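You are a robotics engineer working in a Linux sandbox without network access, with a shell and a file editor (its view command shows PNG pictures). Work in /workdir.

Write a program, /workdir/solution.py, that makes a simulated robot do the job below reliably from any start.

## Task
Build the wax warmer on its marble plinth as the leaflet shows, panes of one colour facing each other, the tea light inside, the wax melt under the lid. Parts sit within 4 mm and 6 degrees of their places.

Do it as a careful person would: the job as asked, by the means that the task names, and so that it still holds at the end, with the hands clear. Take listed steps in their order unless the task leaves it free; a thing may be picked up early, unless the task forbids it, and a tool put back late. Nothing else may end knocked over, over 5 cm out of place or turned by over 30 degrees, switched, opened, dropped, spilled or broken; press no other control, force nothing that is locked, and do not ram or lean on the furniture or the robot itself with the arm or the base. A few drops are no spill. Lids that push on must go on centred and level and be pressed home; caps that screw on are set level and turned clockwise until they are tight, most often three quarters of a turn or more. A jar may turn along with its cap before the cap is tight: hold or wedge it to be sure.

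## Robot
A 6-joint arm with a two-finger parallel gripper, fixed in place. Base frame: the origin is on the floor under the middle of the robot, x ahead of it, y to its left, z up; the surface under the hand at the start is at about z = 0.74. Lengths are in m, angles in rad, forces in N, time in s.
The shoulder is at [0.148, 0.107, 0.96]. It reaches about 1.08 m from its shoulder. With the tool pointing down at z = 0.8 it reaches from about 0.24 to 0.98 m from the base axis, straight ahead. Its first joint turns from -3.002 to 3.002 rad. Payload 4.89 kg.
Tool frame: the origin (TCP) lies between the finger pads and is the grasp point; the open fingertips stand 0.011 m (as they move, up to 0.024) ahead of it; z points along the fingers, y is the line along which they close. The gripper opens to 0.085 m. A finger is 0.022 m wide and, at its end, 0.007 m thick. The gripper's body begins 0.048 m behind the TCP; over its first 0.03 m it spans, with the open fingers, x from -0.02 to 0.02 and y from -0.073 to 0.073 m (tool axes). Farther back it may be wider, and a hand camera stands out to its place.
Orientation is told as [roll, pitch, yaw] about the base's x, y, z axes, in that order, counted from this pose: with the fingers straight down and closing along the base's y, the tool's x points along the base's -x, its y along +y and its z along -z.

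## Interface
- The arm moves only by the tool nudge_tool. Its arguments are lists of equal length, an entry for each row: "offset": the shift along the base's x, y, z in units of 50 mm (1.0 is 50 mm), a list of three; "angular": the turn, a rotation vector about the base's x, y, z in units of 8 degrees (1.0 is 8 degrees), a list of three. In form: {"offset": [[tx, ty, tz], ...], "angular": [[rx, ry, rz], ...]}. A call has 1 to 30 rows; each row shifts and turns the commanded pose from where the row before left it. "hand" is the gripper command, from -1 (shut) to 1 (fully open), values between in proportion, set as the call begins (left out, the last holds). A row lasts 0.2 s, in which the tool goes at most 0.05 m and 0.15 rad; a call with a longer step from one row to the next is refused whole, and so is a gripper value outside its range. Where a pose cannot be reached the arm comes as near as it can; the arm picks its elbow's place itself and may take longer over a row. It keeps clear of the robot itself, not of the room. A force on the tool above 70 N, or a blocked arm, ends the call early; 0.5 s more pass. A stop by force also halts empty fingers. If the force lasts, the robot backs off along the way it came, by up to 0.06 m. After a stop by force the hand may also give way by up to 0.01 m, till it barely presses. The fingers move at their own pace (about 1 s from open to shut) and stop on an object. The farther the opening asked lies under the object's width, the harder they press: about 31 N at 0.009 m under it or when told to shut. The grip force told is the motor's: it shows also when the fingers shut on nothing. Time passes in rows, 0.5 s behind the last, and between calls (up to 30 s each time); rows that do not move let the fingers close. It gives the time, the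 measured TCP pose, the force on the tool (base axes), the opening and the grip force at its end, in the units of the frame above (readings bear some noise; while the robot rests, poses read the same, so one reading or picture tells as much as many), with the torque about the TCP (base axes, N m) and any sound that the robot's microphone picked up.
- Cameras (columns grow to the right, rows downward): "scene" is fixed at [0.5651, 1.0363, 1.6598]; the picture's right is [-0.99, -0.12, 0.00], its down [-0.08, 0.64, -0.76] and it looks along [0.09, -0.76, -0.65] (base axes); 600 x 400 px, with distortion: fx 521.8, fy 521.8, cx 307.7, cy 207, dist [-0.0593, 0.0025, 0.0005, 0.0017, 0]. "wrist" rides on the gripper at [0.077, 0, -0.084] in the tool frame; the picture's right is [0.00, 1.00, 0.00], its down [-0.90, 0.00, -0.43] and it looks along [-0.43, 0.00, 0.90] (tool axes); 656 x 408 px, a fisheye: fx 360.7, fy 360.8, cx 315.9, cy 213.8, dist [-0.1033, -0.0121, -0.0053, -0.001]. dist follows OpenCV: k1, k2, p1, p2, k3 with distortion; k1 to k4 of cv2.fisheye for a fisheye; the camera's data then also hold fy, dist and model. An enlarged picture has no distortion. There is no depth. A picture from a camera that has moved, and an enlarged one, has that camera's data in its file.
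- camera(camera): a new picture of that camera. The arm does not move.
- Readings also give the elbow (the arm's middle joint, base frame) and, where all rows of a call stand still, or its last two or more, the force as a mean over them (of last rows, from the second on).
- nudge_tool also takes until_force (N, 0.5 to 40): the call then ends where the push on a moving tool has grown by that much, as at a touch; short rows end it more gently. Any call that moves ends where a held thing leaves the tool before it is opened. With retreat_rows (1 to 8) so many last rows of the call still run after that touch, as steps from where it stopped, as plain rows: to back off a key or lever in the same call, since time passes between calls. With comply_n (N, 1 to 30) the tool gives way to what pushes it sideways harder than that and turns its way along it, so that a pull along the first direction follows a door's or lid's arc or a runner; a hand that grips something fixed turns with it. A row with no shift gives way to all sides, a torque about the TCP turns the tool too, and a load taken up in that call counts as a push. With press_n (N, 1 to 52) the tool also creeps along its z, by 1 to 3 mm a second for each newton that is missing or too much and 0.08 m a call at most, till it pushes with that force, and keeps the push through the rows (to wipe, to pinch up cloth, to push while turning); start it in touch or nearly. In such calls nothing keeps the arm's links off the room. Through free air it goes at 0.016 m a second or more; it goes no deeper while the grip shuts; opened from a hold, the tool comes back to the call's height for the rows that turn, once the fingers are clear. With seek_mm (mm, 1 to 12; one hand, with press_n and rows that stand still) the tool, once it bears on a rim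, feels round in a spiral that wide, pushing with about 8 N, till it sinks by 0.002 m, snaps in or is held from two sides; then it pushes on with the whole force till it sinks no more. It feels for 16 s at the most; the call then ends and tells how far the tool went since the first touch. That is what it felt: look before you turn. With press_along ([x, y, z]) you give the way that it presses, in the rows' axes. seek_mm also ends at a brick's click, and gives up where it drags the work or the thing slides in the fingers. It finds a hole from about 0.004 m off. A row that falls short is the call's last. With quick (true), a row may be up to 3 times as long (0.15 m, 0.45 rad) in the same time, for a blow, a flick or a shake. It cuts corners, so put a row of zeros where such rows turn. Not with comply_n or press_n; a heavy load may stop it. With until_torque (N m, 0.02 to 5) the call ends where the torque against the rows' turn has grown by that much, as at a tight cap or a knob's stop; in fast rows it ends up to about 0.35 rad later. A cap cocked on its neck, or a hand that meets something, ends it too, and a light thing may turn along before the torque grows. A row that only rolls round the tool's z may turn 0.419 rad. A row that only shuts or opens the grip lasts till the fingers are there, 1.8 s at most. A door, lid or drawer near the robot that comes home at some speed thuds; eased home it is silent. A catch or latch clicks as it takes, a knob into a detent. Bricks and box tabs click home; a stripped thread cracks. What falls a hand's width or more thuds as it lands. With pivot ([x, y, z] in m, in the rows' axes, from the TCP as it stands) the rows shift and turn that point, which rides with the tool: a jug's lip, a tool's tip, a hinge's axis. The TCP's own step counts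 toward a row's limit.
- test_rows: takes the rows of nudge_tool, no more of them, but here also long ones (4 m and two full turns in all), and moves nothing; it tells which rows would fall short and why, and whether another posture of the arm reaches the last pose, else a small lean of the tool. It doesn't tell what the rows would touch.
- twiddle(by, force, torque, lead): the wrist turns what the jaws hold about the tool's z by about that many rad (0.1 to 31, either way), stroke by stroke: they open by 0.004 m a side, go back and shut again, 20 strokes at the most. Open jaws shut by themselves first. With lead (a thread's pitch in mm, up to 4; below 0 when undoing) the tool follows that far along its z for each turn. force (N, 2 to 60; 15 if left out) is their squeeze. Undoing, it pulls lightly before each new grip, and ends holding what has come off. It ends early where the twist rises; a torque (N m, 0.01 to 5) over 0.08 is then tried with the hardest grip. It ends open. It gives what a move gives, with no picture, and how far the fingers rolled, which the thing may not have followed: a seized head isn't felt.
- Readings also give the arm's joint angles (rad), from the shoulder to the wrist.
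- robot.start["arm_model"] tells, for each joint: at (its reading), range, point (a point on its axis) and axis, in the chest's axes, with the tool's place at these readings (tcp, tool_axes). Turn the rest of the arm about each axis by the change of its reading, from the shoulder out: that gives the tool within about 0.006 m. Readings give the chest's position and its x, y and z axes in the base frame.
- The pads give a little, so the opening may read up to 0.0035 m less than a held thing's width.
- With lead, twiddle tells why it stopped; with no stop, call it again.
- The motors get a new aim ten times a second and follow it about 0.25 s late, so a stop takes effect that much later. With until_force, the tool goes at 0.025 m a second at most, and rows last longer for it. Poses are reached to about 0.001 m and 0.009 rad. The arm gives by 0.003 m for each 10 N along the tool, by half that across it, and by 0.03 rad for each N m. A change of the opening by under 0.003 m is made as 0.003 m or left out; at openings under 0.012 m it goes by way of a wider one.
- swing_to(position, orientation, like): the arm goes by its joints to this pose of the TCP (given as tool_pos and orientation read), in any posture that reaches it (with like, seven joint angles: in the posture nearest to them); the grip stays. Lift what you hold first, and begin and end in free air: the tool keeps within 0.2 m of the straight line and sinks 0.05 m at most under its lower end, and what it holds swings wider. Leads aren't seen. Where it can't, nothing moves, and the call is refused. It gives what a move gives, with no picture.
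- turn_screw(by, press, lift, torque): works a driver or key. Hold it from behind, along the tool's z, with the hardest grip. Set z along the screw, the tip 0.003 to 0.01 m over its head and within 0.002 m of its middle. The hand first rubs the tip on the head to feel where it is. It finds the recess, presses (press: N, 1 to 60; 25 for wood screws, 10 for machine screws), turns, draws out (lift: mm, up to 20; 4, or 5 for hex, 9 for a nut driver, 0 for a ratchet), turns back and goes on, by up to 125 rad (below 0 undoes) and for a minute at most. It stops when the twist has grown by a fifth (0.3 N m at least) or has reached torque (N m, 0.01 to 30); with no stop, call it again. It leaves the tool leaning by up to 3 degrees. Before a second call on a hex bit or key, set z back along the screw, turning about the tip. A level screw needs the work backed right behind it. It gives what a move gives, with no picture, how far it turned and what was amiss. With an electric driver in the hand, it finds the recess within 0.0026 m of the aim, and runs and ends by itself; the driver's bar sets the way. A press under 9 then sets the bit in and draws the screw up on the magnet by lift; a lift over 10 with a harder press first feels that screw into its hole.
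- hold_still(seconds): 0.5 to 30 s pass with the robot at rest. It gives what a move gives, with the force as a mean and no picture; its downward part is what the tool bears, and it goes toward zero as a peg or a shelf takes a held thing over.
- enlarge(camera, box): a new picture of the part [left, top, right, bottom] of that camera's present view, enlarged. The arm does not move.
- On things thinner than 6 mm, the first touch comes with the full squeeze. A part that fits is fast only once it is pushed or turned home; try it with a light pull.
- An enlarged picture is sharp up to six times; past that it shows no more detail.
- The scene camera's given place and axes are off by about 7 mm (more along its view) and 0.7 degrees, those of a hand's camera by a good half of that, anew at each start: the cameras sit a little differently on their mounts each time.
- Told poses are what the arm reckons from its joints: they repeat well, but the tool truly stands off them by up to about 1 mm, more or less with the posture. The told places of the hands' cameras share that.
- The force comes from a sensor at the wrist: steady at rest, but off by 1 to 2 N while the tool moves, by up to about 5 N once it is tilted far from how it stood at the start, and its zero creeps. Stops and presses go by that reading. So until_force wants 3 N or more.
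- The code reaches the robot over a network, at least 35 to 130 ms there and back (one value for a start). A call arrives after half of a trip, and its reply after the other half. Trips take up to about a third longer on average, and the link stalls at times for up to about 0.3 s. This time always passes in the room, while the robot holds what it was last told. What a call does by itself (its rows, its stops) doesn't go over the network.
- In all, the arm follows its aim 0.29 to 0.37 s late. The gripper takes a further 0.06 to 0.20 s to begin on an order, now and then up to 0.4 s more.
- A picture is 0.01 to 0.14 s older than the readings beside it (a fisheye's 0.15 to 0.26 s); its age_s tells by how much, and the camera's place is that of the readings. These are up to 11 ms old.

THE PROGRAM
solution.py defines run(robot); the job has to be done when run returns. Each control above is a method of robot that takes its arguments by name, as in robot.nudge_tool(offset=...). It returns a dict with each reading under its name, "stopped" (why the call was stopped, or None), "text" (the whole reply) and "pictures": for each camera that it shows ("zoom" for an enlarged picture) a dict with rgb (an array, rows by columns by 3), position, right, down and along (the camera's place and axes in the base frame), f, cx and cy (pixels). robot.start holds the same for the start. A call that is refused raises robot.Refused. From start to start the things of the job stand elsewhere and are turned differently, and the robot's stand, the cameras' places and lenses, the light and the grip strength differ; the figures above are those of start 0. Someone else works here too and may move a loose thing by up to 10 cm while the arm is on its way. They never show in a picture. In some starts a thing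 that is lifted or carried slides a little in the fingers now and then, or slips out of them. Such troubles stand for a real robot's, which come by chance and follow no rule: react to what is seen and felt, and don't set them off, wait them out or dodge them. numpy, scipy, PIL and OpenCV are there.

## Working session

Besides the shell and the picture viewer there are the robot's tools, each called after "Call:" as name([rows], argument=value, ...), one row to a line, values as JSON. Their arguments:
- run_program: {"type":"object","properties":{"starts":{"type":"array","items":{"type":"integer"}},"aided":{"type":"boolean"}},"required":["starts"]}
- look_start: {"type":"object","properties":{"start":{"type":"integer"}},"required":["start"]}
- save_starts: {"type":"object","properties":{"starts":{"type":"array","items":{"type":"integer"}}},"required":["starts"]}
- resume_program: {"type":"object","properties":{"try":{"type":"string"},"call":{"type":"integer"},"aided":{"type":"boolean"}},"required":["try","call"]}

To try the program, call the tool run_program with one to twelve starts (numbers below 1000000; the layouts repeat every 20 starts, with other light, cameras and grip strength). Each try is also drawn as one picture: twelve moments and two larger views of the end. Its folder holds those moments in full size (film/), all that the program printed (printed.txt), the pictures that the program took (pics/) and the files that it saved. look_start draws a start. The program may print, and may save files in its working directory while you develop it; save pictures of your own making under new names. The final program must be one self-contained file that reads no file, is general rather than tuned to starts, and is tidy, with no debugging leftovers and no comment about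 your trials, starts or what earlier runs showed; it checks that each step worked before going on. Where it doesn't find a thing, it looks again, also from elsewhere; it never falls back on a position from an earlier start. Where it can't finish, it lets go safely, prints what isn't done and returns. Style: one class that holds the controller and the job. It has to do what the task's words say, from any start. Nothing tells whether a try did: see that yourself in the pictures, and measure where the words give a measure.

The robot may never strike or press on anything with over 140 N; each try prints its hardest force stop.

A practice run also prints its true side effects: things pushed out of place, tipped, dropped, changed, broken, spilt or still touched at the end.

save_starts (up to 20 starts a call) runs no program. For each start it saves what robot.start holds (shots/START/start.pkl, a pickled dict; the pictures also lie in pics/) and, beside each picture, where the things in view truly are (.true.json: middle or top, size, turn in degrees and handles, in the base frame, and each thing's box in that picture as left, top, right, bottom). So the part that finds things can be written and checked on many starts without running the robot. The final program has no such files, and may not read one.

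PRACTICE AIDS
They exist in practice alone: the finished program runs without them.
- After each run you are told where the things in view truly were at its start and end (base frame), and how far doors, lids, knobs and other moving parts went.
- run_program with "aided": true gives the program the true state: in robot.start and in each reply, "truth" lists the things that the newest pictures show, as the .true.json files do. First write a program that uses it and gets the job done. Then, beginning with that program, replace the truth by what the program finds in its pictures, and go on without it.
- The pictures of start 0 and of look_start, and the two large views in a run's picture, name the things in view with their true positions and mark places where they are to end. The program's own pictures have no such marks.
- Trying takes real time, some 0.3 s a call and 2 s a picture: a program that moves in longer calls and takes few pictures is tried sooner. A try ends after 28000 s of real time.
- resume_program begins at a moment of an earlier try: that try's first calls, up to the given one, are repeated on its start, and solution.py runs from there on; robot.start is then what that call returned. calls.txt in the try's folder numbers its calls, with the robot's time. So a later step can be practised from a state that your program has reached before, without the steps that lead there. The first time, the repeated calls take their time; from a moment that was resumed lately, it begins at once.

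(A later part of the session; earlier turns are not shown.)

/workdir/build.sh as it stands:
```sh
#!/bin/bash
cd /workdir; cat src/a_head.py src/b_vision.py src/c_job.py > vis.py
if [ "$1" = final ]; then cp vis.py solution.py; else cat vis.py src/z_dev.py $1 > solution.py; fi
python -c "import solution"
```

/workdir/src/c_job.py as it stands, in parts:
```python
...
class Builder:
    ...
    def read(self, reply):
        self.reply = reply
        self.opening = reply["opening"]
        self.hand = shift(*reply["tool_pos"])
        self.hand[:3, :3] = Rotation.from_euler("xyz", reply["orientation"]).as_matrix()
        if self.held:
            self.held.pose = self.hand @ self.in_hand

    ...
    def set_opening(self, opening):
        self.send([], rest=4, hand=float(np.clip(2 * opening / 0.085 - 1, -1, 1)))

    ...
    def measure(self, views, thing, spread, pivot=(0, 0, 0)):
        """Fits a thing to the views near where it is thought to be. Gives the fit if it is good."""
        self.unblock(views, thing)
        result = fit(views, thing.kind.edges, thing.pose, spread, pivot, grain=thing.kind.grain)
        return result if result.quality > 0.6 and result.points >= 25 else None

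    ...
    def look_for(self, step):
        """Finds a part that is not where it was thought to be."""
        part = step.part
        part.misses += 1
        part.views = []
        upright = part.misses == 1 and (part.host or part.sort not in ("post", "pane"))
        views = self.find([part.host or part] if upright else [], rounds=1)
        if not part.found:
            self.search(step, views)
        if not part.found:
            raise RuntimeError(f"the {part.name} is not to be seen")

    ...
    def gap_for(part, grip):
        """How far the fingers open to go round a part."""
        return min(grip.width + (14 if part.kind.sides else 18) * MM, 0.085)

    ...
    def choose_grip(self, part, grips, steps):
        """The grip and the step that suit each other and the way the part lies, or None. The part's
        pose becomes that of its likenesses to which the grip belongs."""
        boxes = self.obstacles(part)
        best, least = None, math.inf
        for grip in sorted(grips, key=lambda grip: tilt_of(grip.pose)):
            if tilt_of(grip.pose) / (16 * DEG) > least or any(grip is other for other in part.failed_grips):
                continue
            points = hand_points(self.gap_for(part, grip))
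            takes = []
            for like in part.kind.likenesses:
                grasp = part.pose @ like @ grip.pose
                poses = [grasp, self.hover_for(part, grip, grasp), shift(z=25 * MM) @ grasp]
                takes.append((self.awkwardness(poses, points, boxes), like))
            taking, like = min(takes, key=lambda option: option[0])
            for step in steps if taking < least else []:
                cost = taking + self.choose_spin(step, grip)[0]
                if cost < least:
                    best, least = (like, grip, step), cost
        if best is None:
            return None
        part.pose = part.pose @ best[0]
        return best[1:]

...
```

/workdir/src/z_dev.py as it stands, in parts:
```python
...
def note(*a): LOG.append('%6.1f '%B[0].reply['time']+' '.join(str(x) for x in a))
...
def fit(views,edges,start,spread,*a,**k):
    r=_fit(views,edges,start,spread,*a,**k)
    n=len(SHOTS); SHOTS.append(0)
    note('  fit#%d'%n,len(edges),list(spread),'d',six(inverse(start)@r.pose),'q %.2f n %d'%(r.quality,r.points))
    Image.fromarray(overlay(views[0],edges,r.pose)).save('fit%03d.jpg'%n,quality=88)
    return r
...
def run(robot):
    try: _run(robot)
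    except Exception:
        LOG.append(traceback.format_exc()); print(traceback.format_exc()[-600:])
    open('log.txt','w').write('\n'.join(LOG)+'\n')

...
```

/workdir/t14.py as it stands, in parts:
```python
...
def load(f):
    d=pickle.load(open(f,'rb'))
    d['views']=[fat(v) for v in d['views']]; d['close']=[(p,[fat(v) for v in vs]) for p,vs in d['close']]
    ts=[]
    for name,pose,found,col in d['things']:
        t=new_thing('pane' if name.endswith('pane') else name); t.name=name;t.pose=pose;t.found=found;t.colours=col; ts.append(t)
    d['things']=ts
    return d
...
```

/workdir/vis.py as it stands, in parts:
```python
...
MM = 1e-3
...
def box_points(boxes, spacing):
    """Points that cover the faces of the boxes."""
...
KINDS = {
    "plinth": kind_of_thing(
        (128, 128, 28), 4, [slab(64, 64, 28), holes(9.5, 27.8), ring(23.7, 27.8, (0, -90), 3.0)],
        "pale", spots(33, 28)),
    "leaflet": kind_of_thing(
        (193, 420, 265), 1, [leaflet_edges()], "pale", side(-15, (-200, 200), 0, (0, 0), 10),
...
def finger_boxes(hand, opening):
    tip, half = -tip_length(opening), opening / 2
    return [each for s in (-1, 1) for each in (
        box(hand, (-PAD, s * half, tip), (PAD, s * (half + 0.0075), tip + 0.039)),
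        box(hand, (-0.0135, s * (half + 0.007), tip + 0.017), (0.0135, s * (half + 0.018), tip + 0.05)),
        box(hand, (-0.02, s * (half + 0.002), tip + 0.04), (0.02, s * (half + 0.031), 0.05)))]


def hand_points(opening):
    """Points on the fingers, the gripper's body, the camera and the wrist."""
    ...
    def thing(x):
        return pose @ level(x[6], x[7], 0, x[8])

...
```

View /workdir/m.png

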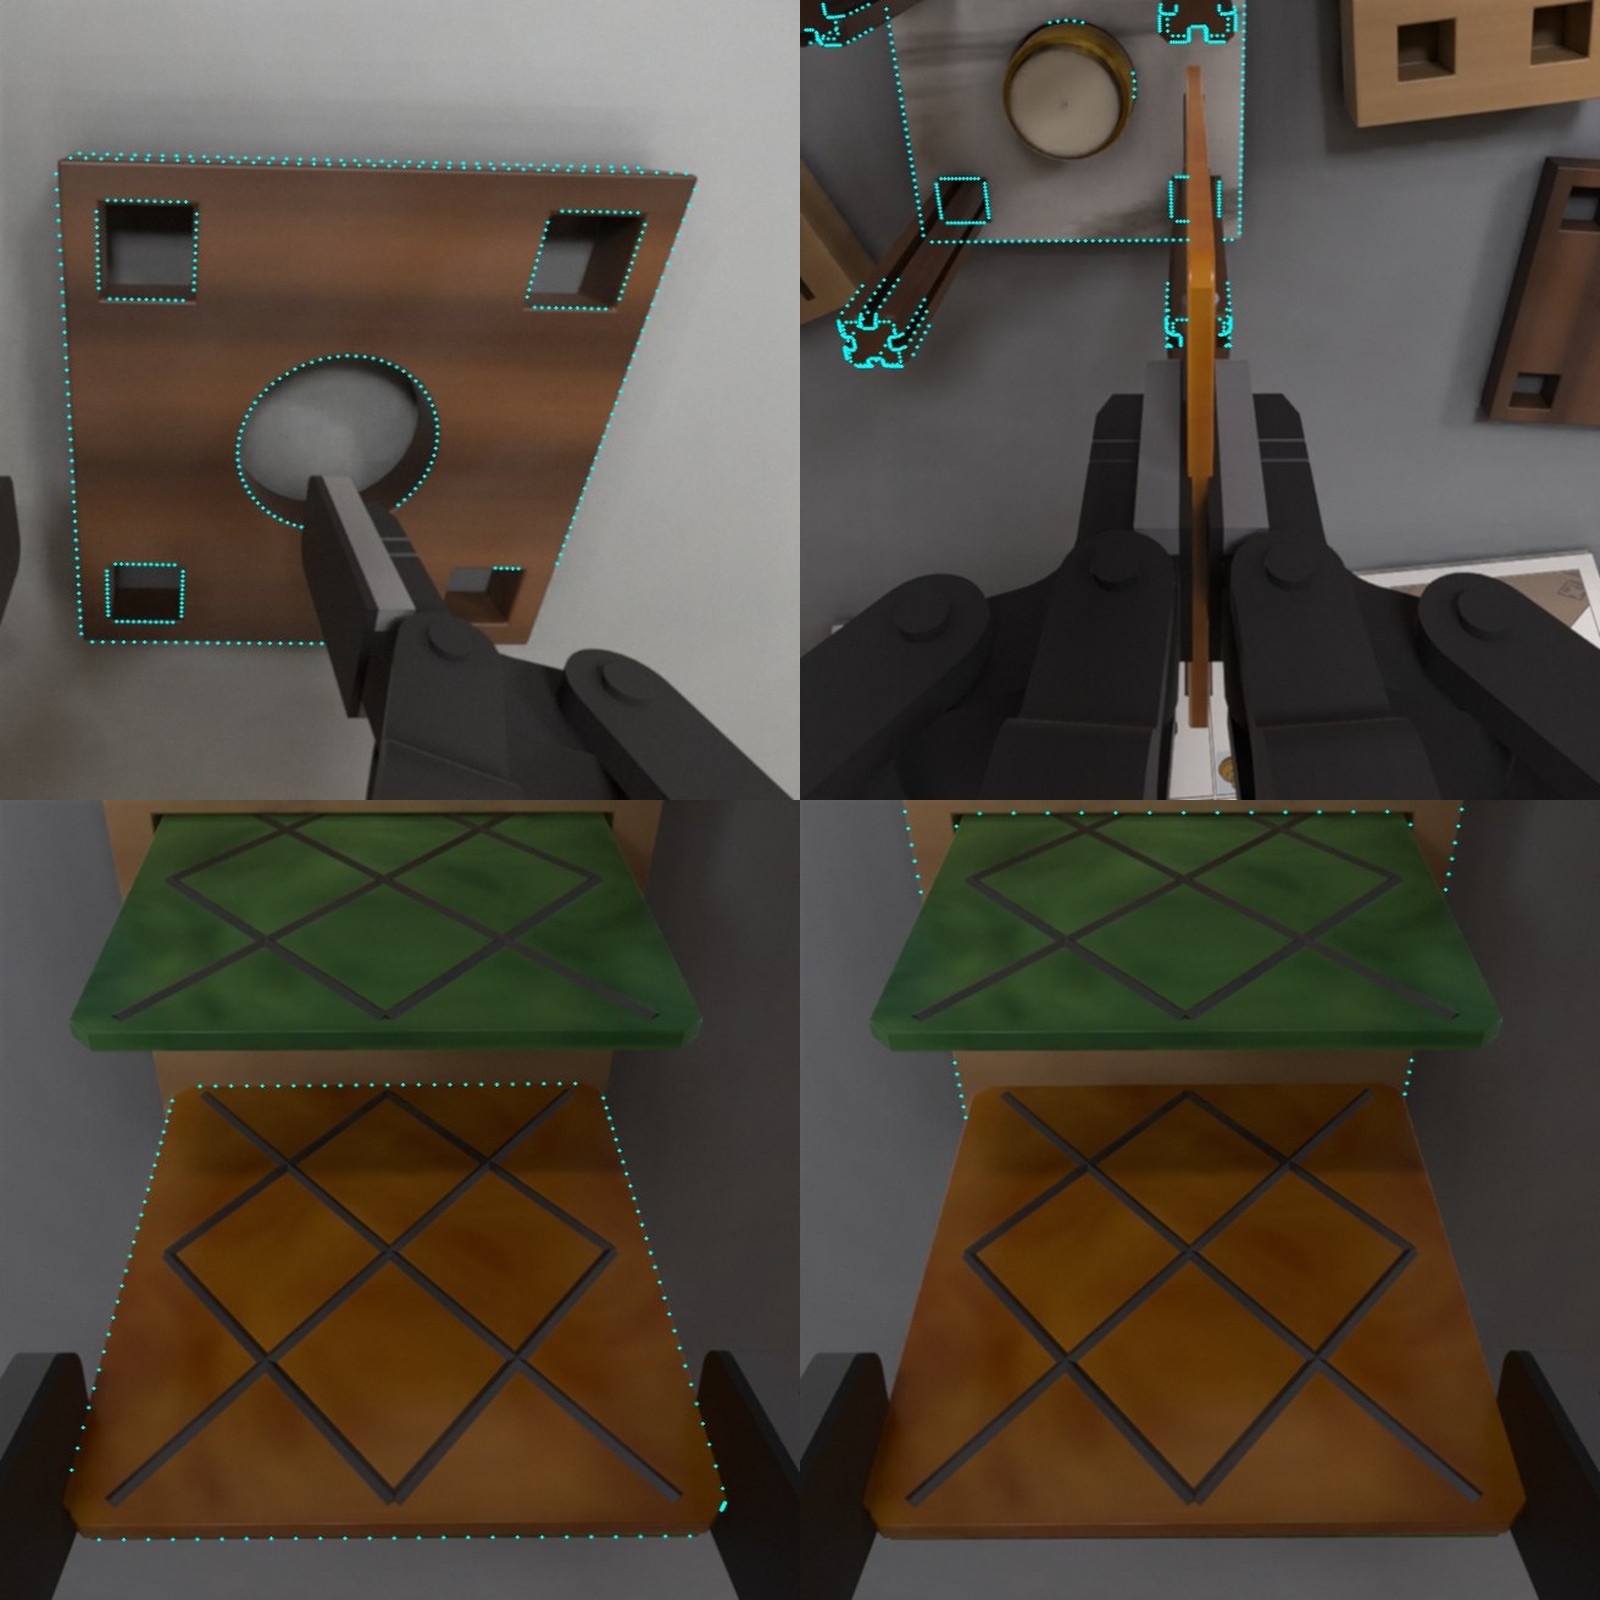

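```bash
cd /workdir && df -h . | tail -1 && du -sh runs && ls runs/016_start25/pics | head -5 && python - <<'E'
p='src/z_dev.py'; s=open(p).read()
s=s.replace('''    n=len(SHOTS); SHOTS.append(0)
    note('  fit#%d'%n,len(edges),list(spread)''','''    n=len(SHOTS); SHOTS.append(dict(views=[dict({k:x for k,x in vars(v).items() if k not in('fields','image','smooth_rgb','rgb')},key=int(v.rgb.sum())) for v in views[:6]],
        edges=edges.astype(np.float32),start=start,spread=spread,a=a,k=k,pose=r.pose,q=r.quality,n=r.points,where=[f.name for f in traceback.extract_stack()[-7:-1] if f.name not in('g','<lambda>','<listcomp>')]))
    note('  fit#%d'%n,len(edges),np.array(spread).tolist()''')
s=s.replace('''    open('log.txt','w')''','''    pickle.dump(SHOTS,open('fits.pkl','wb'))
    open('log.txt','w')''')
open(p,'w').write(s)

p='src/c_job.py'; s=open(p).read()
s=s.replace('''        part.views = []
        upright =''','''        part.views = []
        self.set_opening(0.085)
        upright =''')
s=s.replace("return result if result.quality > 0.6 and","return result if result.quality > (0.45 if thing.kind.sides else 0.6) and")
s=s.replace('''            points = hand_points(self.gap_for(part, grip))
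            takes''','''            shut = finger_boxes(np.eye(4), max(grip.width - 4 * MM, 0))[::3]
            points = np.vstack([hand_points(self.gap_for(part, grip)), box_points(shut, 9 * MM)])
            takes''')
open(p,'w').write(s)
E
rm -rf runs/00* runs/010* runs/011* runs/012*; ./build.sh
```

```text
/dev/vda        252G  5.6G   76G   7% /
4.1G	runs
000_scene.json
000_scene.png
000_wrist.json
000_wrist.png
005_wrist.json
```

Call:
run_program(starts=[52,53,54,55,56,57,58,59,60,61,62,63])

```text
start 52: the program ran to its end; ended at 580 s after 282 calls; force stops 0; side effects: none; picture: runs/017_start52/film.png
truly, at the start (base frame, m): marble plinth middle [0.84, 0.027, 0.754], turned 81.0 degrees; grooved post middle [0.589, 0.083, 0.81], turned -97.0 degrees; grooved post middle [0.583, 0.035, 0.81], turned -97.0 degrees; grooved post middle [0.636, 0.078, 0.81], turned -97.0 degrees; grooved post middle [0.631, 0.03, 0.81], turned -97.0 degrees; orange pane middle [0.607, -0.107, 0.792], turned 19.0 degrees; green pane middle [0.62, -0.145, 0.792], turned 19.0 degrees; orange pane middle [0.633, -0.183, 0.792], turned 19.0 degrees; green pane middle [0.646, -0.221, 0.792], turned 19.0 degrees; top frame middle [0.676, 0.245, 0.747], turned 6.0 degrees; candle cup middle [0.738, -0.436, 0.751], turned -48.0 degrees; cream tea light middle [0.446, -0.256, 0.747], turned -67.0 degrees; melting dish middle [0.804, -0.592, 0.753], turned 173.0 degrees; wax melt middle [0.751, -0.202, 0.749], turned 160.0 degrees; pierced lid middle [0.803, 0.35, 0.759], turned 28.0 degrees; post block middle [0.61, 0.057, 0.755], turned -97.0 degrees
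truly, at the end (base frame, m): marble plinth middle [0.84, 0.027, 0.754], turned 81.0 degrees; grooved post middle [0.803, 0.08, 0.81], turned 171.0 degrees; grooved post middle [0.787, -0.011, 0.81], turned -99.0 degrees; grooved post middle [0.893, 0.065, 0.81], turned -100.0 degrees; grooved post middle [0.879, -0.025, 0.81], turned -98.0 degrees; green pane middle [0.796, 0.035, 0.812], turned 80.0 degrees; orange pane middle [0.833, -0.019, 0.812], turned -9.0 degrees; top frame middle [0.841, 0.027, 0.863], turned -9.0 degrees; melting dish middle [0.841, 0.027, 0.875], turned -165.0 degrees; pierced lid middle [0.842, 0.027, 0.9], turned 39.0 degrees; post block middle [0.61, 0.057, 0.755], turned -97.0 degrees; pane stand middle [0.626, -0.164, 0.753], turned 19.0 degrees; leaflet middle [1.071, -0.064, 0.873], turned -96.0 degrees

start 53: the program ran to its end; ended at 633 s after 304 calls; force stops 0; side effects: none; picture: runs/017_start53/film.png
truly, at the start (base frame, m): marble plinth middle [0.745, -0.106, 0.754], turned 91.0 degrees; grooved post middle [0.535, -0.01, 0.81], turned -83.0 degrees; grooved post middle [0.541, -0.058, 0.81], turned -83.0 degrees; grooved post middle [0.583, -0.005, 0.81], turned -83.0 degrees; grooved post middle [0.588, -0.052, 0.81], turned -83.0 degrees; orange pane middle [0.614, -0.238, 0.792], turned 14.0 degrees; green pane middle [0.624, -0.277, 0.792], turned 14.0 degrees; orange pane middle [0.633, -0.316, 0.792], turned 14.0 degrees; green pane middle [0.643, -0.354, 0.792], turned 14.0 degrees; top frame middle [0.691, 0.184, 0.747], turned -41.0 degrees; candle cup middle [0.748, -0.253, 0.751], turned 137.0 degrees; cream tea light middle [0.594, -0.146, 0.747], turned 8.0 degrees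; melting dish middle [0.423, -0.435, 0.753], turned -18.0 degrees; wax melt middle [0.851, -0.448, 0.749], turned -26.0 degrees; pierced lid middle [0.453, 0.325, 0.759], turned 25.0 degrees; post block middle [0.562, -0.031, 0.755], turned -83.0 degrees
truly, at the end (base frame, m): marble plinth middle [0.745, -0.106, 0.754], turned 91.0 degrees; grooved post middle [0.698, -0.061, 0.81], turned 1.0 degrees; grooved post middle [0.7, -0.153, 0.81], turned -89.0 degrees; grooved post middle [0.79, -0.06, 0.81], turned -89.0 degrees; grooved post middle [0.792, -0.152, 0.81], turned -89.0 degrees; orange pane middle [0.745, -0.153, 0.812], turned 0.0 degrees; green pane middle [0.699, -0.108, 0.812], turned -89.0 degrees; top frame middle [0.745, -0.107, 0.863], turned 0.0 degrees; melting dish middle [0.746, -0.107, 0.875], turned -17.0 degrees; pierced lid middle [0.746, -0.107, 0.9], turned 25.0 degrees; post block middle [0.562, -0.031, 0.755], turned -83.0 degrees; pane stand middle [0.629, -0.296, 0.753], turned 14.0 degrees; leaflet middle [1.017, -0.036, 0.873], turned -90.0 degrees
Trying again: the candle cup has left the fingers.

start 54: the program ran to its end; ended at 589 s after 271 calls; force stops 0; side effects: none; picture: runs/017_start54/film.png
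truly, at the start (base frame, m): marble plinth middle [0.832, -0.124, 0.754], turned 13.0 degrees; grooved post middle [0.662, 0.133, 0.81], turned -60.0 degrees; grooved post middle [0.686, 0.092, 0.81], turned -60.0 degrees; grooved post middle [0.703, 0.157, 0.81], turned -60.0 degrees; grooved post middle [0.728, 0.116, 0.81], turned -60.0 degrees; orange pane middle [0.679, -0.183, 0.792], turned -8.0 degrees; green pane middle [0.673, -0.223, 0.792], turned -8.0 degrees; orange pane middle [0.668, -0.263, 0.792], turned -8.0 degrees; green pane middle [0.662, -0.302, 0.792], turned -8.0 degrees; top frame middle [0.62, -0.053, 0.747], turned 155.0 degrees; candle cup middle [0.446, -0.339, 0.751], turned -163.0 degrees; cream tea light middle [0.835, -0.45, 0.747], turned 132.0 degrees; melting dish middle [0.714, -0.4, 0.753], turned 116.0 degrees; wax melt middle [0.831, -0.293, 0.749], turned -16.0 degrees; pierced lid middle [0.661, 0.319, 0.759], turned 141.0 degrees; pane stand middle [0.671, -0.243, 0.753], turned -8.0 degrees
truly, at the end (base frame, m): marble plinth middle [0.832, -0.124, 0.754], turned 13.0 degrees; grooved post middle [0.777, -0.089, 0.81], turned 12.0 degrees; grooved post middle [0.797, -0.179, 0.81], turned -78.0 degrees; grooved post middle [0.867, -0.069, 0.81], turned -78.0 degrees; grooved post middle [0.887, -0.159, 0.81], turned -76.0 degrees; orange pane middle [0.822, -0.079, 0.812], turned 12.0 degrees; green pane middle [0.787, -0.134, 0.812], turned -78.0 degrees; green pane middle [0.877, -0.113, 0.812], turned -78.0 degrees; top frame middle [0.832, -0.124, 0.863], turned -168.0 degrees; melting dish middle [0.833, -0.125, 0.875], turned 110.0 degrees; pierced lid middle [0.832, -0.125, 0.9], turned 138.0 degrees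; pane stand middle [0.671, -0.243, 0.753], turned -8.0 degrees; post block middle [0.695, 0.124, 0.755], turned -60.0 degrees; leaflet middle [1.05, -0.089, 0.873], turned -94.0 degrees

start 55: the program ran to its end; ended at 582 s after 281 calls; force stops 0; side effects: none; picture: runs/017_start55/film.png
truly, at the start (base frame, m): marble plinth middle [0.68, -0.059, 0.754], turned -163.0 degrees; grooved post middle [0.803, 0.011, 0.81], turned -87.0 degrees; grooved post middle [0.805, -0.037, 0.81], turned -87.0 degrees; grooved post middle [0.851, 0.014, 0.81], turned -87.0 degrees; grooved post middle [0.853, -0.034, 0.81], turned -87.0 degrees; orange pane middle [0.713, -0.215, 0.792], turned -1.0 degrees; green pane middle [0.712, -0.255, 0.792], turned -1.0 degrees; orange pane middle [0.711, -0.295, 0.792], turned -1.0 degrees; green pane middle [0.71, -0.335, 0.792], turned -1.0 degrees; top frame middle [0.622, 0.304, 0.747], turned 13.0 degrees; candle cup middle [0.911, -0.422, 0.751], turned -32.0 degrees; cream tea light middle [0.488, -0.214, 0.747], turned -33.0 degrees; melting dish middle [0.59, -0.503, 0.753], turned -68.0 degrees; wax melt middle [0.816, -0.184, 0.749], turned -66.0 degrees; pierced lid middle [0.849, 0.481, 0.759], turned 42.0 degrees
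truly, at the end (base frame, m): marble plinth middle [0.68, -0.059, 0.754], turned -163.0 degrees; grooved post middle [0.623, -0.028, 0.81], turned 18.0 degrees; grooved post middle [0.649, -0.117, 0.81], turned -73.0 degrees; grooved post middle [0.711, -0.002, 0.81], turned -73.0 degrees; grooved post middle [0.737, -0.09, 0.81], turned -71.0 degrees; green pane middle [0.637, -0.073, 0.812], turned -73.0 degrees; orange pane middle [0.693, -0.103, 0.812], turned 17.0 degrees; top frame middle [0.68, -0.059, 0.863], turned 17.0 degrees; melting dish middle [0.68, -0.059, 0.875], turned -66.0 degrees; pierced lid middle [0.68, -0.059, 0.9], turned 44.0 degrees; post block middle [0.828, -0.011, 0.755], turned -87.0 degrees; pane stand middle [0.712, -0.275, 0.753], turned -1.0 degrees

start 56: the program ran to its end; ended at 575 s after 273 calls; force stops 0; side effects: none; picture: runs/017_start56/film.png
truly, at the start (base frame, m): marble plinth middle [0.801, -0.15, 0.754], turned -141.0 degrees; grooved post middle [0.567, -0.065, 0.81], turned -64.0 degrees; grooved post middle [0.588, -0.108, 0.81], turned -64.0 degrees; grooved post middle [0.611, -0.044, 0.81], turned -64.0 degrees; grooved post middle [0.631, -0.087, 0.81], turned -64.0 degrees; orange pane middle [0.703, -0.31, 0.792], turned -14.0 degrees; green pane middle [0.693, -0.348, 0.792], turned -14.0 degrees; orange pane middle [0.683, -0.387, 0.792], turned -14.0 degrees; green pane middle [0.673, -0.426, 0.792], turned -14.0 degrees; top frame middle [0.647, 0.165, 0.747], turned 82.0 degrees; candle cup middle [0.832, -0.383, 0.751], turned -35.0 degrees; cream tea light middle [0.483, -0.487, 0.747], turned -72.0 degrees; melting dish middle [0.712, -0.576, 0.753],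 turned 177.0 degrees; wax melt middle [0.519, -0.255, 0.749], turned -125.0 degrees; pierced lid middle [0.559, 0.356, 0.759], turned 131.0 degrees
truly, at the end (base frame, m): marble plinth middle [0.801, -0.15, 0.754], turned -141.0 degrees; grooved post middle [0.735, -0.143, 0.81], turned 39.0 degrees; grooved post middle [0.793, -0.215, 0.81], turned -51.0 degrees; grooved post middle [0.807, -0.085, 0.81], turned -51.0 degrees; grooved post middle [0.865, -0.158, 0.81], turned -51.0 degrees; orange pane middle [0.772, -0.114, 0.812], turned 38.0 degrees; green pane middle [0.766, -0.18, 0.812], turned -51.0 degrees; top frame middle [0.8, -0.151, 0.863], turned 129.0 degrees; melting dish middle [0.8, -0.152, 0.875], turned -159.0 degrees; pierced lid middle [0.8, -0.152, 0.9], turned 124.0 degrees; post block middle [0.599, -0.076, 0.755], turned -64.0 degrees; pane stand middle [0.688, -0.368, 0.753], turned -14.0 degrees; leaflet middle [1.016, -0.234, 0.873], turned -90.0 degrees

start 57: the program ran to its end; ended at 577 s after 286 calls; force stops 0; side effects: none; picture: runs/017_start57/film.png
truly, at the start (base frame, m): marble plinth middle [0.835, -0.114, 0.754], turned -103.0 degrees; grooved post middle [0.565, 0.037, 0.81], turned -121.0 degrees; grooved post middle [0.541, -0.004, 0.81], turned -121.0 degrees; grooved post middle [0.607, 0.013, 0.81], turned -121.0 degrees; grooved post middle [0.582, -0.028, 0.81], turned -121.0 degrees; orange pane middle [0.667, -0.107, 0.792], turned 8.0 degrees; green pane middle [0.672, -0.146, 0.792], turned 8.0 degrees; orange pane middle [0.678, -0.186, 0.792], turned 8.0 degrees; green pane middle [0.683, -0.225, 0.792], turned 8.0 degrees; top frame middle [0.779, 0.155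, 0.747], turned -79.0 degrees; candle cup middle [0.636, -0.58, 0.751], turned 60.0 degrees; cream tea light middle [0.541, -0.16, 0.747], turned 103.0 degrees; melting dish middle [0.79, -0.298, 0.753], turned -88.0 degrees; wax melt middle [0.631, -0.366, 0.749], turned -68.0 degrees; pierced lid middle [0.525, 0.301, 0.759], turned 10.0 degrees; post block middle [0.574, 0.005, 0.755], turned -121.0 degrees
truly, at the end (base frame, m): marble plinth middle [0.835, -0.114, 0.754], turned -103.0 degrees; grooved post middle [0.801, -0.059, 0.81], turned 165.0 degrees; grooved post middle [0.78, -0.148, 0.81], turned -103.0 degrees; grooved post middle [0.891, -0.08, 0.81], turned -104.0 degrees; grooved post middle [0.869, -0.169, 0.81], turned -104.0 degrees; orange pane middle [0.825, -0.158, 0.812], turned -13.0 degrees; green pane middle [0.791, -0.103, 0.812], turned 77.0 degrees; top frame middle [0.835, -0.114, 0.863], turned -103.0 degrees; melting dish middle [0.835, -0.114, 0.875], turned -87.0 degrees; pierced lid middle [0.834, -0.115, 0.9], turned 11.0 degrees; pane stand middle [0.675, -0.166, 0.753], turned 8.0 degrees; post block middle [0.574, 0.005, 0.755], turned -121.0 degrees; leaflet middle [1.086, -0.055, 0.873], turned -96.0 degrees
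Trying again: the top frame is not where it was.

start 58: the program ran to its end; ended at 574 s after 266 calls; force stops 0; side effects: none; picture: runs/017_start58/film.png
truly, at the start (base frame, m): marble plinth middle [0.442, -0.091, 0.754], turned 180.0 degrees; grooved post middle [0.547, 0.102, 0.81], turned -87.0 degrees; grooved post middle [0.549, 0.054, 0.81], turned -87.0 degrees; grooved post middle [0.595, 0.104, 0.81], turned -87.0 degrees; grooved post middle [0.597, 0.056, 0.81], turned -87.0 degrees; orange pane middle [0.638, -0.137, 0.792], turned 13.0 degrees; green pane middle [0.647, -0.176, 0.792], turned 13.0 degrees; orange pane middle [0.656, -0.215, 0.792], turned 13.0 degrees; green pane middle [0.665, -0.254, 0.792], turned 13.0 degrees; top frame middle [0.724, 0.058, 0.747], turned -109.0 degrees; candle cup middle [0.482, -0.408, 0.751], turned -53.0 degrees; cream tea light middle [0.592, -0.429, 0.747], turned -124.0 degrees; melting dish middle [0.687, -0.463, 0.753], turned 13.0 degrees; wax melt middle [0.631, -0.342, 0.749], turned -139.0 degrees; pierced lid middle [0.721, 0.371, 0.759], turned -27.0 degrees; post block middle [0.572, 0.079, 0.755], turned -87.0 degrees
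truly, at the end (base frame, m): marble plinth middle [0.442, -0.091, 0.754], turned 180.0 degrees; grooved post middle [0.396, -0.045, 0.81], turned 0.0 degrees; grooved post middle [0.396, -0.137, 0.81], turned -92.0 degrees; grooved post middle [0.488, -0.046, 0.81], turned -90.0 degrees; grooved post middle [0.488, -0.138, 0.81], turned -90.0 degrees; green pane middle [0.397, -0.091, 0.812], turned 90.0 degrees; orange pane middle [0.441, -0.138, 0.812], turned -1.0 degrees; top frame middle [0.442, -0.092, 0.863], turned -91.0 degrees; melting dish middle [0.442, -0.092, 0.875], turned 13.0 degrees; pierced lid middle [0.441, -0.093, 0.9], turned -28.0 degrees; post block middle [0.572, 0.079, 0.755], turned -87.0 degrees

start 59: the program ran to its end; ended at 563 s after 269 calls; force stops 0; side effects: none; picture: runs/017_start59/film.png
truly, at the start (base frame, m): marble plinth middle [0.423, -0.047, 0.754], turned 96.0 degrees; grooved post middle [0.548, 0.097, 0.81], turned -81.0 degrees; grooved post middle [0.556, 0.049, 0.81], turned -81.0 degrees; grooved post middle [0.596, 0.104, 0.81], turned -81.0 degrees; grooved post middle [0.603, 0.057, 0.81], turned -81.0 degrees; orange pane middle [0.66, -0.084, 0.792], turned -32.0 degrees; green pane middle [0.639, -0.118, 0.792], turned -32.0 degrees; orange pane middle [0.618, -0.152, 0.792], turned -32.0 degrees; green pane middle [0.597, -0.186, 0.792], turned -32.0 degrees; top frame middle [0.657, 0.244, 0.747], turned -8.0 degrees; candle cup middle [0.511, -0.364, 0.751], turned 146.0 degrees; cream tea light middle [0.663, -0.337, 0.747], turned 173.0 degrees; melting dish middle [0.585, -0.466, 0.753], turned 112.0 degrees; wax melt middle [0.282, -0.245, 0.749], turned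 138.0 degrees; pierced lid middle [0.49, 0.41, 0.759], turned 130.0 degrees; pane stand middle [0.629, -0.135, 0.753], turned -32.0 degrees
truly, at the end (base frame, m): marble plinth middle [0.423, -0.047, 0.754], turned 96.0 degrees; grooved post middle [0.373, -0.006, 0.81], turned 6.0 degrees; grooved post middle [0.383, -0.098, 0.81], turned -84.0 degrees; grooved post middle [0.464, 0.004, 0.81], turned -84.0 degrees; grooved post middle [0.474, -0.088, 0.81], turned -84.0 degrees; green pane middle [0.378, -0.052, 0.812], turned -84.0 degrees; orange pane middle [0.429, -0.092, 0.812], turned 7.0 degrees; top frame middle [0.423, -0.046, 0.863], turned 6.0 degrees; melting dish middle [0.423, -0.047, 0.875], turned 119.0 degrees; pierced lid middle [0.423, -0.047, 0.9], turned 136.0 degrees; post block middle [0.576, 0.077, 0.755], turned -81.0 degrees; pane stand middle [0.628, -0.135, 0.753], turned -32.0 degrees

start 60: the program ran to its end; ended at 635 s after 301 calls; force stops 0; side effects: none; picture: runs/017_start60/film.png
truly, at the start (base frame, m): marble plinth middle [0.599, -0.003, 0.754], turned -107.0 degrees; grooved post middle [0.799, 0.057, 0.81], turned -96.0 degrees; grooved post middle [0.794, 0.009, 0.81], turned -96.0 degrees; grooved post middle [0.847, 0.052, 0.81], turned -96.0 degrees; grooved post middle [0.842, 0.004, 0.81], turned -96.0 degrees; orange pane middle [0.727, -0.133, 0.792], turned -6.0 degrees; green pane middle [0.723, -0.173, 0.792], turned -6.0 degrees; orange pane middle [0.718, -0.213, 0.792], turned -6.0 degrees; green pane middle [0.714, -0.253, 0.792], turned -6.0 degrees; top frame middle [0.796, 0.243, 0.747], turned 0.0 degrees; candle cup middle [0.841, -0.182, 0.751], turned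 -55.0 degrees; cream tea light middle [0.608, -0.326, 0.747], turned -103.0 degrees; melting dish middle [0.772, -0.363, 0.753], turned 82.0 degrees; wax melt middle [0.845, -0.475, 0.749], turned -151.0 degrees; pierced lid middle [0.772, 0.398, 0.759], turned 169.0 degrees; pane stand middle [0.72, -0.193, 0.753], turned -6.0 degrees
truly, at the end (base frame, m): marble plinth middle [0.599, -0.003, 0.754], turned -107.0 degrees; grooved post middle [0.569, 0.055, 0.81], turned 163.0 degrees; grooved post middle [0.542, -0.033, 0.81], turned -107.0 degrees; grooved post middle [0.656, 0.028, 0.81], turned -107.0 degrees; grooved post middle [0.63, -0.06, 0.81], turned -106.0 degrees; green pane middle [0.555, 0.01, 0.812], turned 72.0 degrees; orange pane middle [0.613, 0.041, 0.812], turned -18.0 degrees; top frame middle [0.599, -0.003, 0.863], turned -17.0 degrees; melting dish middle [0.599, -0.003, 0.875], turned 80.0 degrees; pierced lid middle [0.599, -0.003, 0.9], turned 166.0 degrees; pane stand middle [0.72, -0.193, 0.753], turned -6.0 degrees
Trying again: the lid has left the fingers.

start 61: the program ran to its end; ended at 589 s after 272 calls; force stops 0; side effects: none; picture: runs/017_start61/film.png
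truly, at the start (base frame, m): marble plinth middle [0.811, -0.029, 0.754], turned 96.0 degrees; grooved post middle [0.548, 0.081, 0.81], turned -73.0 degrees; grooved post middle [0.562, 0.035, 0.81], turned -73.0 degrees; grooved post middle [0.594, 0.095, 0.81], turned -73.0 degrees; grooved post middle [0.608, 0.049, 0.81], turned -73.0 degrees; orange pane middle [0.73, -0.19, 0.792], turned -12.0 degrees; green pane middle [0.722, -0.229, 0.792], turned -12.0 degrees; orange pane middle [0.714, -0.268, 0.792], turned -12.0 degrees; green pane middle [0.706, -0.308, 0.792], turned -12.0 degrees; top frame middle [0.639, 0.272, 0.747], turned 36.0 degrees; candle cup middle [0.579, -0.062, 0.751], turned -78.0 degrees; cream tea light middle [0.547, -0.301, 0.747], turned -10.0 degrees; melting dish middle [0.443, -0.107, 0.753], turned -3.0 degrees; wax melt middle [0.714, -0.456, 0.749], turned -170.0 degrees; pierced lid middle [0.61, 0.458, 0.759], turned -76.0 degrees
truly, at the end (base frame, m): marble plinth middle [0.811, -0.029, 0.754], turned 96.0 degrees; grooved post middle [0.76, 0.012, 0.81], turned 7.0 degrees; grooved post middle [0.771, -0.08, 0.81], turned -84.0 degrees; grooved post middle [0.851, 0.022, 0.81], turned -85.0 degrees; grooved post middle [0.862, -0.069, 0.81], turned -82.0 degrees; green pane middle [0.766, -0.034, 0.812], turned -83.0 degrees; orange pane middle [0.806, 0.017, 0.812], turned 6.0 degrees; top frame middle [0.811, -0.029, 0.863], turned 7.0 degrees; melting dish middle [0.811, -0.029, 0.875], turned 4.0 degrees; pierced lid middle [0.81, -0.029, 0.9], turned -68.0 degrees; post block middle [0.578, 0.065, 0.755], turned -73.0 degrees; pane stand middle [0.718, -0.249, 0.753], turned -12.0 degrees; leaflet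 middle [1.079, -0.078, 0.873], turned -89.0 degrees

start 62: the program ran to its end; ended at 562 s after 269 calls; force stops 0; side effects: none; picture: runs/017_start62/film.png
truly, at the start (base frame, m): marble plinth middle [0.712, -0.001, 0.754], turned 64.0 degrees; grooved post middle [0.693, 0.181, 0.81], turned -67.0 degrees; grooved post middle [0.712, 0.137, 0.81], turned -67.0 degrees; grooved post middle [0.738, 0.2, 0.81], turned -67.0 degrees; grooved post middle [0.756, 0.156, 0.81], turned -67.0 degrees; orange pane middle [0.552, -0.032, 0.792], turned -14.0 degrees; green pane middle [0.542, -0.07, 0.792], turned -14.0 degrees; orange pane middle [0.532, -0.109, 0.792], turned -14.0 degrees; green pane middle [0.522, -0.148, 0.792], turned -14.0 degrees; top frame middle [0.617, 0.419, 0.747], turned 147.0 degrees; candle cup middle [0.796, -0.245, 0.751], turned -142.0 degrees; cream tea light middle [0.451, -0.467, 0.747], turned 126.0 degrees; melting dish middle [0.665, -0.509, 0.753], turned 13.0 degrees; wax melt middle [0.666, -0.297, 0.749], turned -19.0 degrees; pierced lid middle [0.477, 0.123, 0.759], turned 146.0 degrees; pane stand middle [0.537, -0.09, 0.753], turned -14.0 degrees
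truly, at the end (base frame, m): marble plinth middle [0.712, -0.001, 0.754], turned 64.0 degrees; grooved post middle [0.69, 0.06, 0.81], turned -25.0 degrees; grooved post middle [0.65, -0.023, 0.81], turned -116.0 degrees; grooved post middle [0.773, 0.02, 0.81], turned -115.0 degrees; grooved post middle [0.733, -0.063, 0.81], turned -116.0 degrees; green pane middle [0.671, 0.019, 0.812], turned 65.0 degrees; orange pane middle [0.733, 0.04, 0.812], turned -25.0 degrees; top frame middle [0.712, -0.001, 0.863], turned 155.0 degrees; melting dish middle [0.711, -0.001, 0.875], turned 2.0 degrees; pierced lid middle [0.711, -0.002, 0.9], turned 151.0 degrees; pane stand middle [0.537, -0.09, 0.753], turned -14.0 degrees; post block middle [0.725, 0.169, 0.755], turned -67.0 degrees

start 63: the program ran to its end; ended at 726 s after 348 calls; force stops 0; side effects: none; picture: runs/017_start63/film.png
truly, at the start (base frame, m): marble plinth middle [0.583, -0.098, 0.754], turned 179.0 degrees; grooved post middle [0.612, 0.111, 0.81], turned -89.0 degrees; grooved post middle [0.613, 0.063, 0.81], turned -89.0 degrees; grooved post middle [0.66, 0.112, 0.81], turned -89.0 degrees; grooved post middle [0.661, 0.064, 0.81], turned -89.0 degrees; orange pane middle [0.511, -0.258, 0.792], turned 30.0 degrees; green pane middle [0.531, -0.293, 0.792], turned 30.0 degrees; orange pane middle [0.551, -0.327, 0.792], turned 30.0 degrees; green pane middle [0.571, -0.362, 0.792], turned 30.0 degrees; top frame middle [0.406, -0.022, 0.747], turned 2.0 degrees; candle cup middle [0.676, -0.235, 0.751], turned 150.0 degrees; cream tea light middle [0.719, -0.351, 0.747], turned -77.0 degrees; melting dish middle [0.646, -0.501, 0.753], turned -68.0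 degrees; wax melt middle [0.537, -0.464, 0.749], turned 133.0 degrees; pierced lid middle [0.557, 0.308, 0.759], turned -30.0 degrees; pane stand middle [0.541, -0.31, 0.753], turned 30.0 degrees
truly, at the end (base frame, m): marble plinth middle [0.583, -0.098, 0.754], turned 179.0 degrees; grooved post middle [0.538, -0.051, 0.81], turned -1.0 degrees; grooved post middle [0.536, -0.143, 0.81], turned -93.0 degrees; grooved post middle [0.63, -0.053, 0.81], turned -92.0 degrees; grooved post middle [0.628, -0.145, 0.81], turned -89.0 degrees; orange pane middle [0.581, -0.144, 0.812], turned -1.0 degrees; green pane middle [0.537, -0.097, 0.812], turned 89.0 degrees; top frame middle [0.583, -0.098, 0.863], turned -1.0 degrees; melting dish middle [0.583, -0.097, 0.875], turned -69.0 degrees; pierced lid middle [0.583, -0.097, 0.9], turned -33.0 degrees; post block middle [0.637, 0.088, 0.755], turned -89.0 degrees; pane stand middle [0.541, -0.31, 0.753], turned 30.0 degrees; leaflet middle [0.848, -0.009, 0.873], turned -93.0 degrees
Trying again: the candle cup is not where it was.
Trying again: the post has left the fingers.
Trying again: the top frame has left the fingers.
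```

```bash
cd /workdir && mkdir -p old/src_017 && cp src/*.py old/src_017/ && for s in 53 60 63; do echo == $s; grep -B5 -A22 "STOP.*left the tool" runs/017_start$s/log.txt | grep -vE "elbow|fit#.*\[(5|2.5)|survey|find|settle|set_opening" | cut -c1-170; done
```

```text
== 53
  64.2   feel (False, 'left', [0.3, 0.5, 0.2], 'F', [-0.5, 0.1, 0.2], [0.0, -0.07, 0.02]) cpu 0.0
  68.2   feel (False, 'left', [-0.0, 0.6, 0.2], 'F', [-0.1, -0.3, -0.6], [0.05, -0.04, -0.01]) cpu 0.0
  68.2 put candle cup
  71.2 STOP stopped in row 11: the held thing left the tool; the commanded pose is now the measured one [770.5, -105.6, 824.6, -0.2, -0.1, 0.7]
  71.2 travel RAISES the candle cup has left the fingers
  71.2 put RAISES the candle cup has left the fingers
  71.2 look_for candle cup
  92.0   seek candle cup (False, [770.2, -105.7, 793.3, -0.2, -0.1, 0.7]) cpu 0.5
  92.0 search candle cup
== 60
 562.2 take lid
 567.1   feel (False, 'left', [-0.0, -0.1, -0.5], 'F', [0.7, -0.3, -1.0], [0.03, 0.11, 0.01]) cpu 0.0
 571.0 STOP stopped in row 6: the held thing left the tool; the commanded pose is now the measured one [771.4, 397.7, 814.4, 0.1, -0.1, -0.1]
 571.0 feel RAISES the lid has left the fingers
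 571.0 take RAISES the lid has left the fingers
 571.0 look_for lid
 593.1   seek lid (True, [768.0, 392.0, 740.0, -0.0, 0.0, 0.0]) cpu 1.5
 593.1   look_for lid ([768.0, 392.0, 759.0, -0.0, 0.0, 0.0], 'tilt 0', None) cpu 1.6
 593.1 approach lid
 593.1   choose_grip lid (0.016, [1.5, 0.0, 51.8, 0.0, -8.0, 0.0], 'melting dish') cpu 0.6
 603.0   travel [765.5, 391.8, 825.8, 0.1, -8.0, -0.2] cpu 0.1
 603.0   fit#97 285 [10, 10, 0, 0, 0, 0] d [4.1, 1.2, -0.0, -0.0, -0.0, 0.0] q 0.77 n 220
 603.0   spot lid (True, [772.1, 393.2, 740.0, 0.0, 0.0, 0.0]) cpu 0.5
 603.0 take lid
 610.8   feel (False, 'left', [-0.3, -0.3, 0.8], 'F', [0.2, 0.0, -0.6], [-0.01, 0.02, -0.02]) cpu 0.0
 614.9   feel (False, 'left', [-0.7, -0.3, 0.2], 'F', [0.0, -0.6, -1.9], [0.07, -0.02, 0.0]) cpu 0.0
 614.9 put lid
 619.5   travel [624.8, -4.6, 969.1, -0.4, -7.8, -2.1] cpu 0.1
 619.5   fit#98 285 [8, 1, 22, 0, 1, 0] d [-0.1, 0.5, 0.7, 0.0, 0.2, -0.0] q 0.83 n 190
== 63
 207.9   feel (False, 'left', [-0.1, 0.0, 0.1], 'F', [-0.3, 0.1, 0.0], [-0.03, -0.01, -0.03]) cpu 0.0
 212.7   feel (False, 'left', [-0.3, 0.0, -0.3], 'F', [-0.3, 0.4, -1.0], [-0.05, -0.03, -0.04]) cpu 0.0
 212.7 put post
 214.4 STOP stopped in row 4: the held thing left the tool; the commanded pose is now the measured one [660.1, 63.8, 1040.4, -0.2, -0.3, 0.5]
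 214.4 travel RAISES the post has left the fingers
 214.4 put RAISES the post has left the fingers
 214.4 look_for post
 234.9 search post
 249.4   look_for post ([660.6, 63.6, 810.0, 0.0, -0.0, 0.5], 'tilt 0', 'post block') cpu 12.5
 249.4 approach post
--
 564.5   feel (False, 'left', [0.2, 0.1, -0.1], 'F', [0.4, 0.1, -0.3], [0.01, 0.07, -0.02]) cpu 0.0
 568.4   feel (False, 'left', [-0.2, 0.2, 0.2], 'F', [0.3, 0.2, -2.4], [-0.04, 0.07, -0.05]) cpu 0.0
 568.4 put top frame
 570.2 STOP stopped in row 6: the held thing left the tool; the commanded pose is now the measured one [411.6, -65.9, 921.4, -0.3, -0.0, 2.4]
 570.2 travel RAISES the top frame has left the fingers
 570.2 put RAISES the top frame has left the fingers
 570.2 look_for top frame
 591.6   seek top frame (True, [402.0, -36.0, 740.0, 0.0, 0.0, 11.4]) cpu 1.5
 591.6   look_for top frame ([402.0, -36.0, 747.0, 0.0, 0.0, 11.4], 'tilt 0', None) cpu 1.6
 591.6 approach top frame
 591.6   choose_grip top frame (0.043, [0.0, -42.5, 24.3, 0.0, 0.0, 0.0], 'plinth') cpu 0.0
 599.7   travel [411.8, -76.7, 801.8, -0.2, -0.1, 11.4] cpu 0.2
 599.7   fit#97 587 [10, 10, 0, 0, 0, 5] d [1.4, -0.3, -0.0, 0.0, 0.0, 1.0] q 0.86 n 390
 599.7   spot top frame (True, [403.4, -36.0, 740.0, 0.0, 0.0, 12.4]) cpu 0.3
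 599.7 take top frame
 606.1   feel (False, 'left', [-0.4, 0.9, -0.1], 'F', [-0.1, 0.4, -0.5], [-0.05, -0.02, -0.03]) cpu 0.0
 610.3   feel (False, 'left', [-0.6, 0.8, 0.0], 'F', [0.2, 0.1, -2.4], [-0.05, 0.04, -0.05]) cpu 0.0
 610.3 put top frame
 613.6   travel [581.3, -139.6, 920.8, 0.2, 0.4, -1.5] cpu 0.1
 613.6   fit#98 587 [8, 1, 22, 1, 1, 1] d [-0.9, 1.0, 0.2, 0.1, -0.2, 0.5] q 0.84 n 342
```

```bash
cd /workdir && cat > q.py <<'E'
import sys,glob,pickle,collections,numpy as np
from vis import KINDS
N={len(k.edges):n for n,k in KINDS.items()}
Q=collections.defaultdict(list)
for pat in sys.argv[1:]:
  for f in sorted(glob.glob(f'runs/{pat}*/fits.pkl')):
    for i,d in enumerate(pickle.load(open(f,'rb'))):
        w=[x for x in d['where'] if x in('spot','measure_hold','measure_site','is_seated','calibrate','search')]
        if w and w[-1]!='search': Q[(w[-1],N.get(len(d['edges']),str(len(d['edges']))),tuple(d['spread']))].append((d['q'],d['n'],f.split('start')[1].split('/')[0]+'#%d'%i))
for k in sorted(Q):
    a=sorted(Q[k]); print(k[0],k[1],list(k[2]),len(a),' '.join('%.2f(%s)'%(x[0],x[2]) for x in a[:3]),'med %.2f'%a[len(a)//2][0],'nmin',min(x[1] for x in a))
E
python q.py 017
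```

```text
calibrate plinth [12, 12, 10, 1.5, 1.5, 4] 72 0.77(56#1) 0.83(57#5) 0.83(56#3) med 0.92 nmin 394
is_seated candle cup [4, 4, 0, 0, 0, 0] 12 0.78(59#19) 0.88(52#19) 0.88(60#19) med 0.89 nmin 133
is_seated lid [4, 4, 0, 0, 0, 0] 12 0.84(55#105) 0.84(60#102) 0.85(57#106) med 0.87 nmin 211
is_seated melting dish [4, 4, 0, 0, 0, 0] 12 0.91(54#93) 0.92(62#92) 0.93(57#94) med 0.96 nmin 205
is_seated pane [3, 3, 4, 4, 4, 4] 48 0.85(57#74) 0.85(59#59) 0.86(61#67) med 0.95 nmin 32
is_seated post [3, 3, 4, 4, 4, 4] 48 0.79(57#32) 0.81(59#38) 0.82(56#38) med 0.86 nmin 329
is_seated tea light [4, 4, 0, 0, 0, 0] 12 0.76(55#25) 0.76(58#25) 0.76(60#24) med 0.86 nmin 118
is_seated top frame [3, 3, 4, 4, 4, 4] 12 0.86(55#87) 0.86(61#87) 0.87(56#86) med 0.90 nmin 338
is_seated wax melt [4, 4, 0, 0, 0, 0] 12 0.71(63#114) 0.78(52#98) 0.80(62#98) med 0.84 nmin 44
measure_hold candle cup [2, 1, 0, 0, 0, 0] 12 0.52(59#17) 0.79(63#18) 0.81(56#17) med 0.85 nmin 159
measure_hold candle cup [8, 1, 22, 0, 1, 0] 13 0.88(55#15) 0.91(63#16) 0.91(56#15) med 0.94 nmin 157
measure_hold candle cup [12, 1, 22, 0, 20, 0] 13 0.89(55#16) 0.91(63#17) 0.91(56#16) med 0.93 nmin 157
measure_hold lid [2, 1, 0, 0, 0, 0] 11 0.73(53#125) 0.75(55#103) 0.79(56#102) med 0.81 nmin 164
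measure_hold lid [8, 1, 22, 0, 1, 0] 12 0.72(55#101) 0.75(53#123) 0.80(52#100) med 0.83 nmin 164
measure_hold lid [12, 1, 22, 0, 20, 0] 12 0.72(55#102) 0.79(53#124) 0.79(57#103) med 0.83 nmin 164
measure_hold melting dish [2, 1, 0, 0, 0, 0] 12 0.60(52#90) 0.88(56#90) 0.90(62#90) med 0.91 nmin 190
measure_hold melting dish [8, 1, 22, 0, 1, 0] 12 0.84(52#88) 0.90(53#111) 0.90(62#88) med 0.92 nmin 185
measure_hold melting dish [12, 1, 22, 0, 20, 0] 12 0.83(52#89) 0.90(53#112) 0.90(62#89) med 0.92 nmin 185
measure_hold pane [2, 1, 0, 1, 1.5, 1] 42 0.78(63#93) 0.79(61#65) 0.80(56#71) med 0.92 nmin 87
measure_hold pane [8, 1, 22, 1, 1, 1] 48 0.79(63#91) 0.80(61#63) 0.81(56#76) med 0.92 nmin 86
measure_hold pane [12, 1, 22, 1, 20, 1] 48 0.81(56#70) 0.82(53#94) 0.83(53#101) med 0.92 nmin 86
measure_hold post [2, 1, 0, 1, 1.5, 1] 44 0.71(59#50) 0.73(54#30) 0.74(57#30) med 0.78 nmin 333
measure_hold post [8, 1, 22, 1, 1, 1] 48 0.73(59#35) 0.73(59#28) 0.74(57#28) med 0.80 nmin 333
measure_hold post [12, 1, 22, 1, 20, 1] 48 0.73(59#29) 0.74(59#36) 0.74(59#49) med 0.79 nmin 333
measure_hold tea light [2, 1, 0, 0, 0, 0] 8 0.58(59#23) 0.77(55#23) 0.80(53#48) med 0.81 nmin 140
measure_hold tea light [8, 1, 22, 0, 1, 0] 12 0.79(61#21) 0.79(57#21) 0.79(54#21) med 0.84 nmin 140
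measure_hold tea light [12, 1, 22, 0, 20, 0] 12 0.77(61#22) 0.81(57#22) 0.82(55#22) med 0.85 nmin 140
measure_hold top frame [2, 1, 0, 1, 0, 1] 11 0.69(59#83) 0.78(55#85) 0.78(53#107) med 0.83 nmin 333
measure_hold top frame [8, 1, 22, 1, 1, 1] 12 0.78(55#83) 0.81(59#81) 0.83(53#105) med 0.87 nmin 333
measure_hold top frame [12, 1, 22, 1, 20, 1] 12 0.81(59#82) 0.82(55#84) 0.82(57#85) med 0.86 nmin 334
measure_hold wax melt [2, 1, 0, 0, 0, 0] 11 0.69(53#119) 0.75(57#98) 0.76(59#95) med 0.78 nmin 70
measure_hold wax melt [8, 1, 22, 0, 1, 0] 12 0.86(61#95) 0.86(63#110) 0.87(52#94) med 0.91 nmin 71
measure_hold wax melt [12, 1, 22, 0, 20, 0] 12 0.88(53#118) 0.89(57#97) 0.91(61#96) med 0.92 nmin 71
measure_site 1554 [4, 4, 0, 0, 0, 1.5] 60 0.50(59#58) 0.50(57#80) 0.51(60#58) med 0.64 nmin 112
measure_site candle cup [4, 4, 0, 0, 0, 0] 12 0.77(63#24) 0.81(59#24) 0.81(58#24) med 0.86 nmin 103
measure_site melting dish [4, 4, 0, 0, 0, 0] 24 0.85(57#99) 0.86(54#98) 0.87(60#94) med 0.93 nmin 118
measure_site plinth [4, 4, 0, 0, 0, 1.5] 61 0.63(59#18) 0.64(53#76) 0.64(63#66) med 0.88 nmin 69
measure_site top frame [4, 4, 0, 0, 0, 1.5] 12 0.75(56#91) 0.77(57#93) 0.77(59#90) med 0.83 nmin 128
spot candle cup [10, 10, 0, 0, 0, 0] 13 0.02(63#14) 0.84(59#14) 0.88(55#14) med 0.93 nmin 161
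spot lid [10, 10, 0, 0, 0, 0] 13 0.77(60#97) 0.82(56#99) 0.82(60#96) med 0.83 nmin 218
spot melting dish [10, 10, 0, 0, 0, 0] 12 0.81(52#87) 0.90(59#86) 0.94(57#89) med 0.96 nmin 206
spot pane [2, 2, 0, 2, 2, 3] 48 0.79(60#54) 0.84(55#55) 0.88(53#86) med 0.95 nmin 80
spot pane stand [8, 8, 0, 0, 0, 4] 48 0.76(59#60) 0.78(60#53) 0.80(59#67) med 0.90 nmin 170
spot post [2, 2, 0, 2, 2, 3] 49 0.77(59#27) 0.79(57#48) 0.80(57#34) med 0.84 nmin 323
spot post block [8, 8, 0, 0, 0, 4] 49 0.74(55#26) 0.75(62#25) 0.76(53#51) med 0.86 nmin 93
spot tea light [10, 10, 0, 0, 0, 0] 12 0.84(60#20) 0.85(61#20) 0.89(54#20) med 0.89 nmin 151
spot top frame [10, 10, 0, 0, 0, 5] 14 0.07(57#82) 0.58(59#80) 0.64(53#104) med 0.83 nmin 366
spot wax melt [10, 10, 0, 0, 0, 0] 12 0.73(52#93) 0.73(55#94) 0.74(58#93) med 0.77 nmin 77
```

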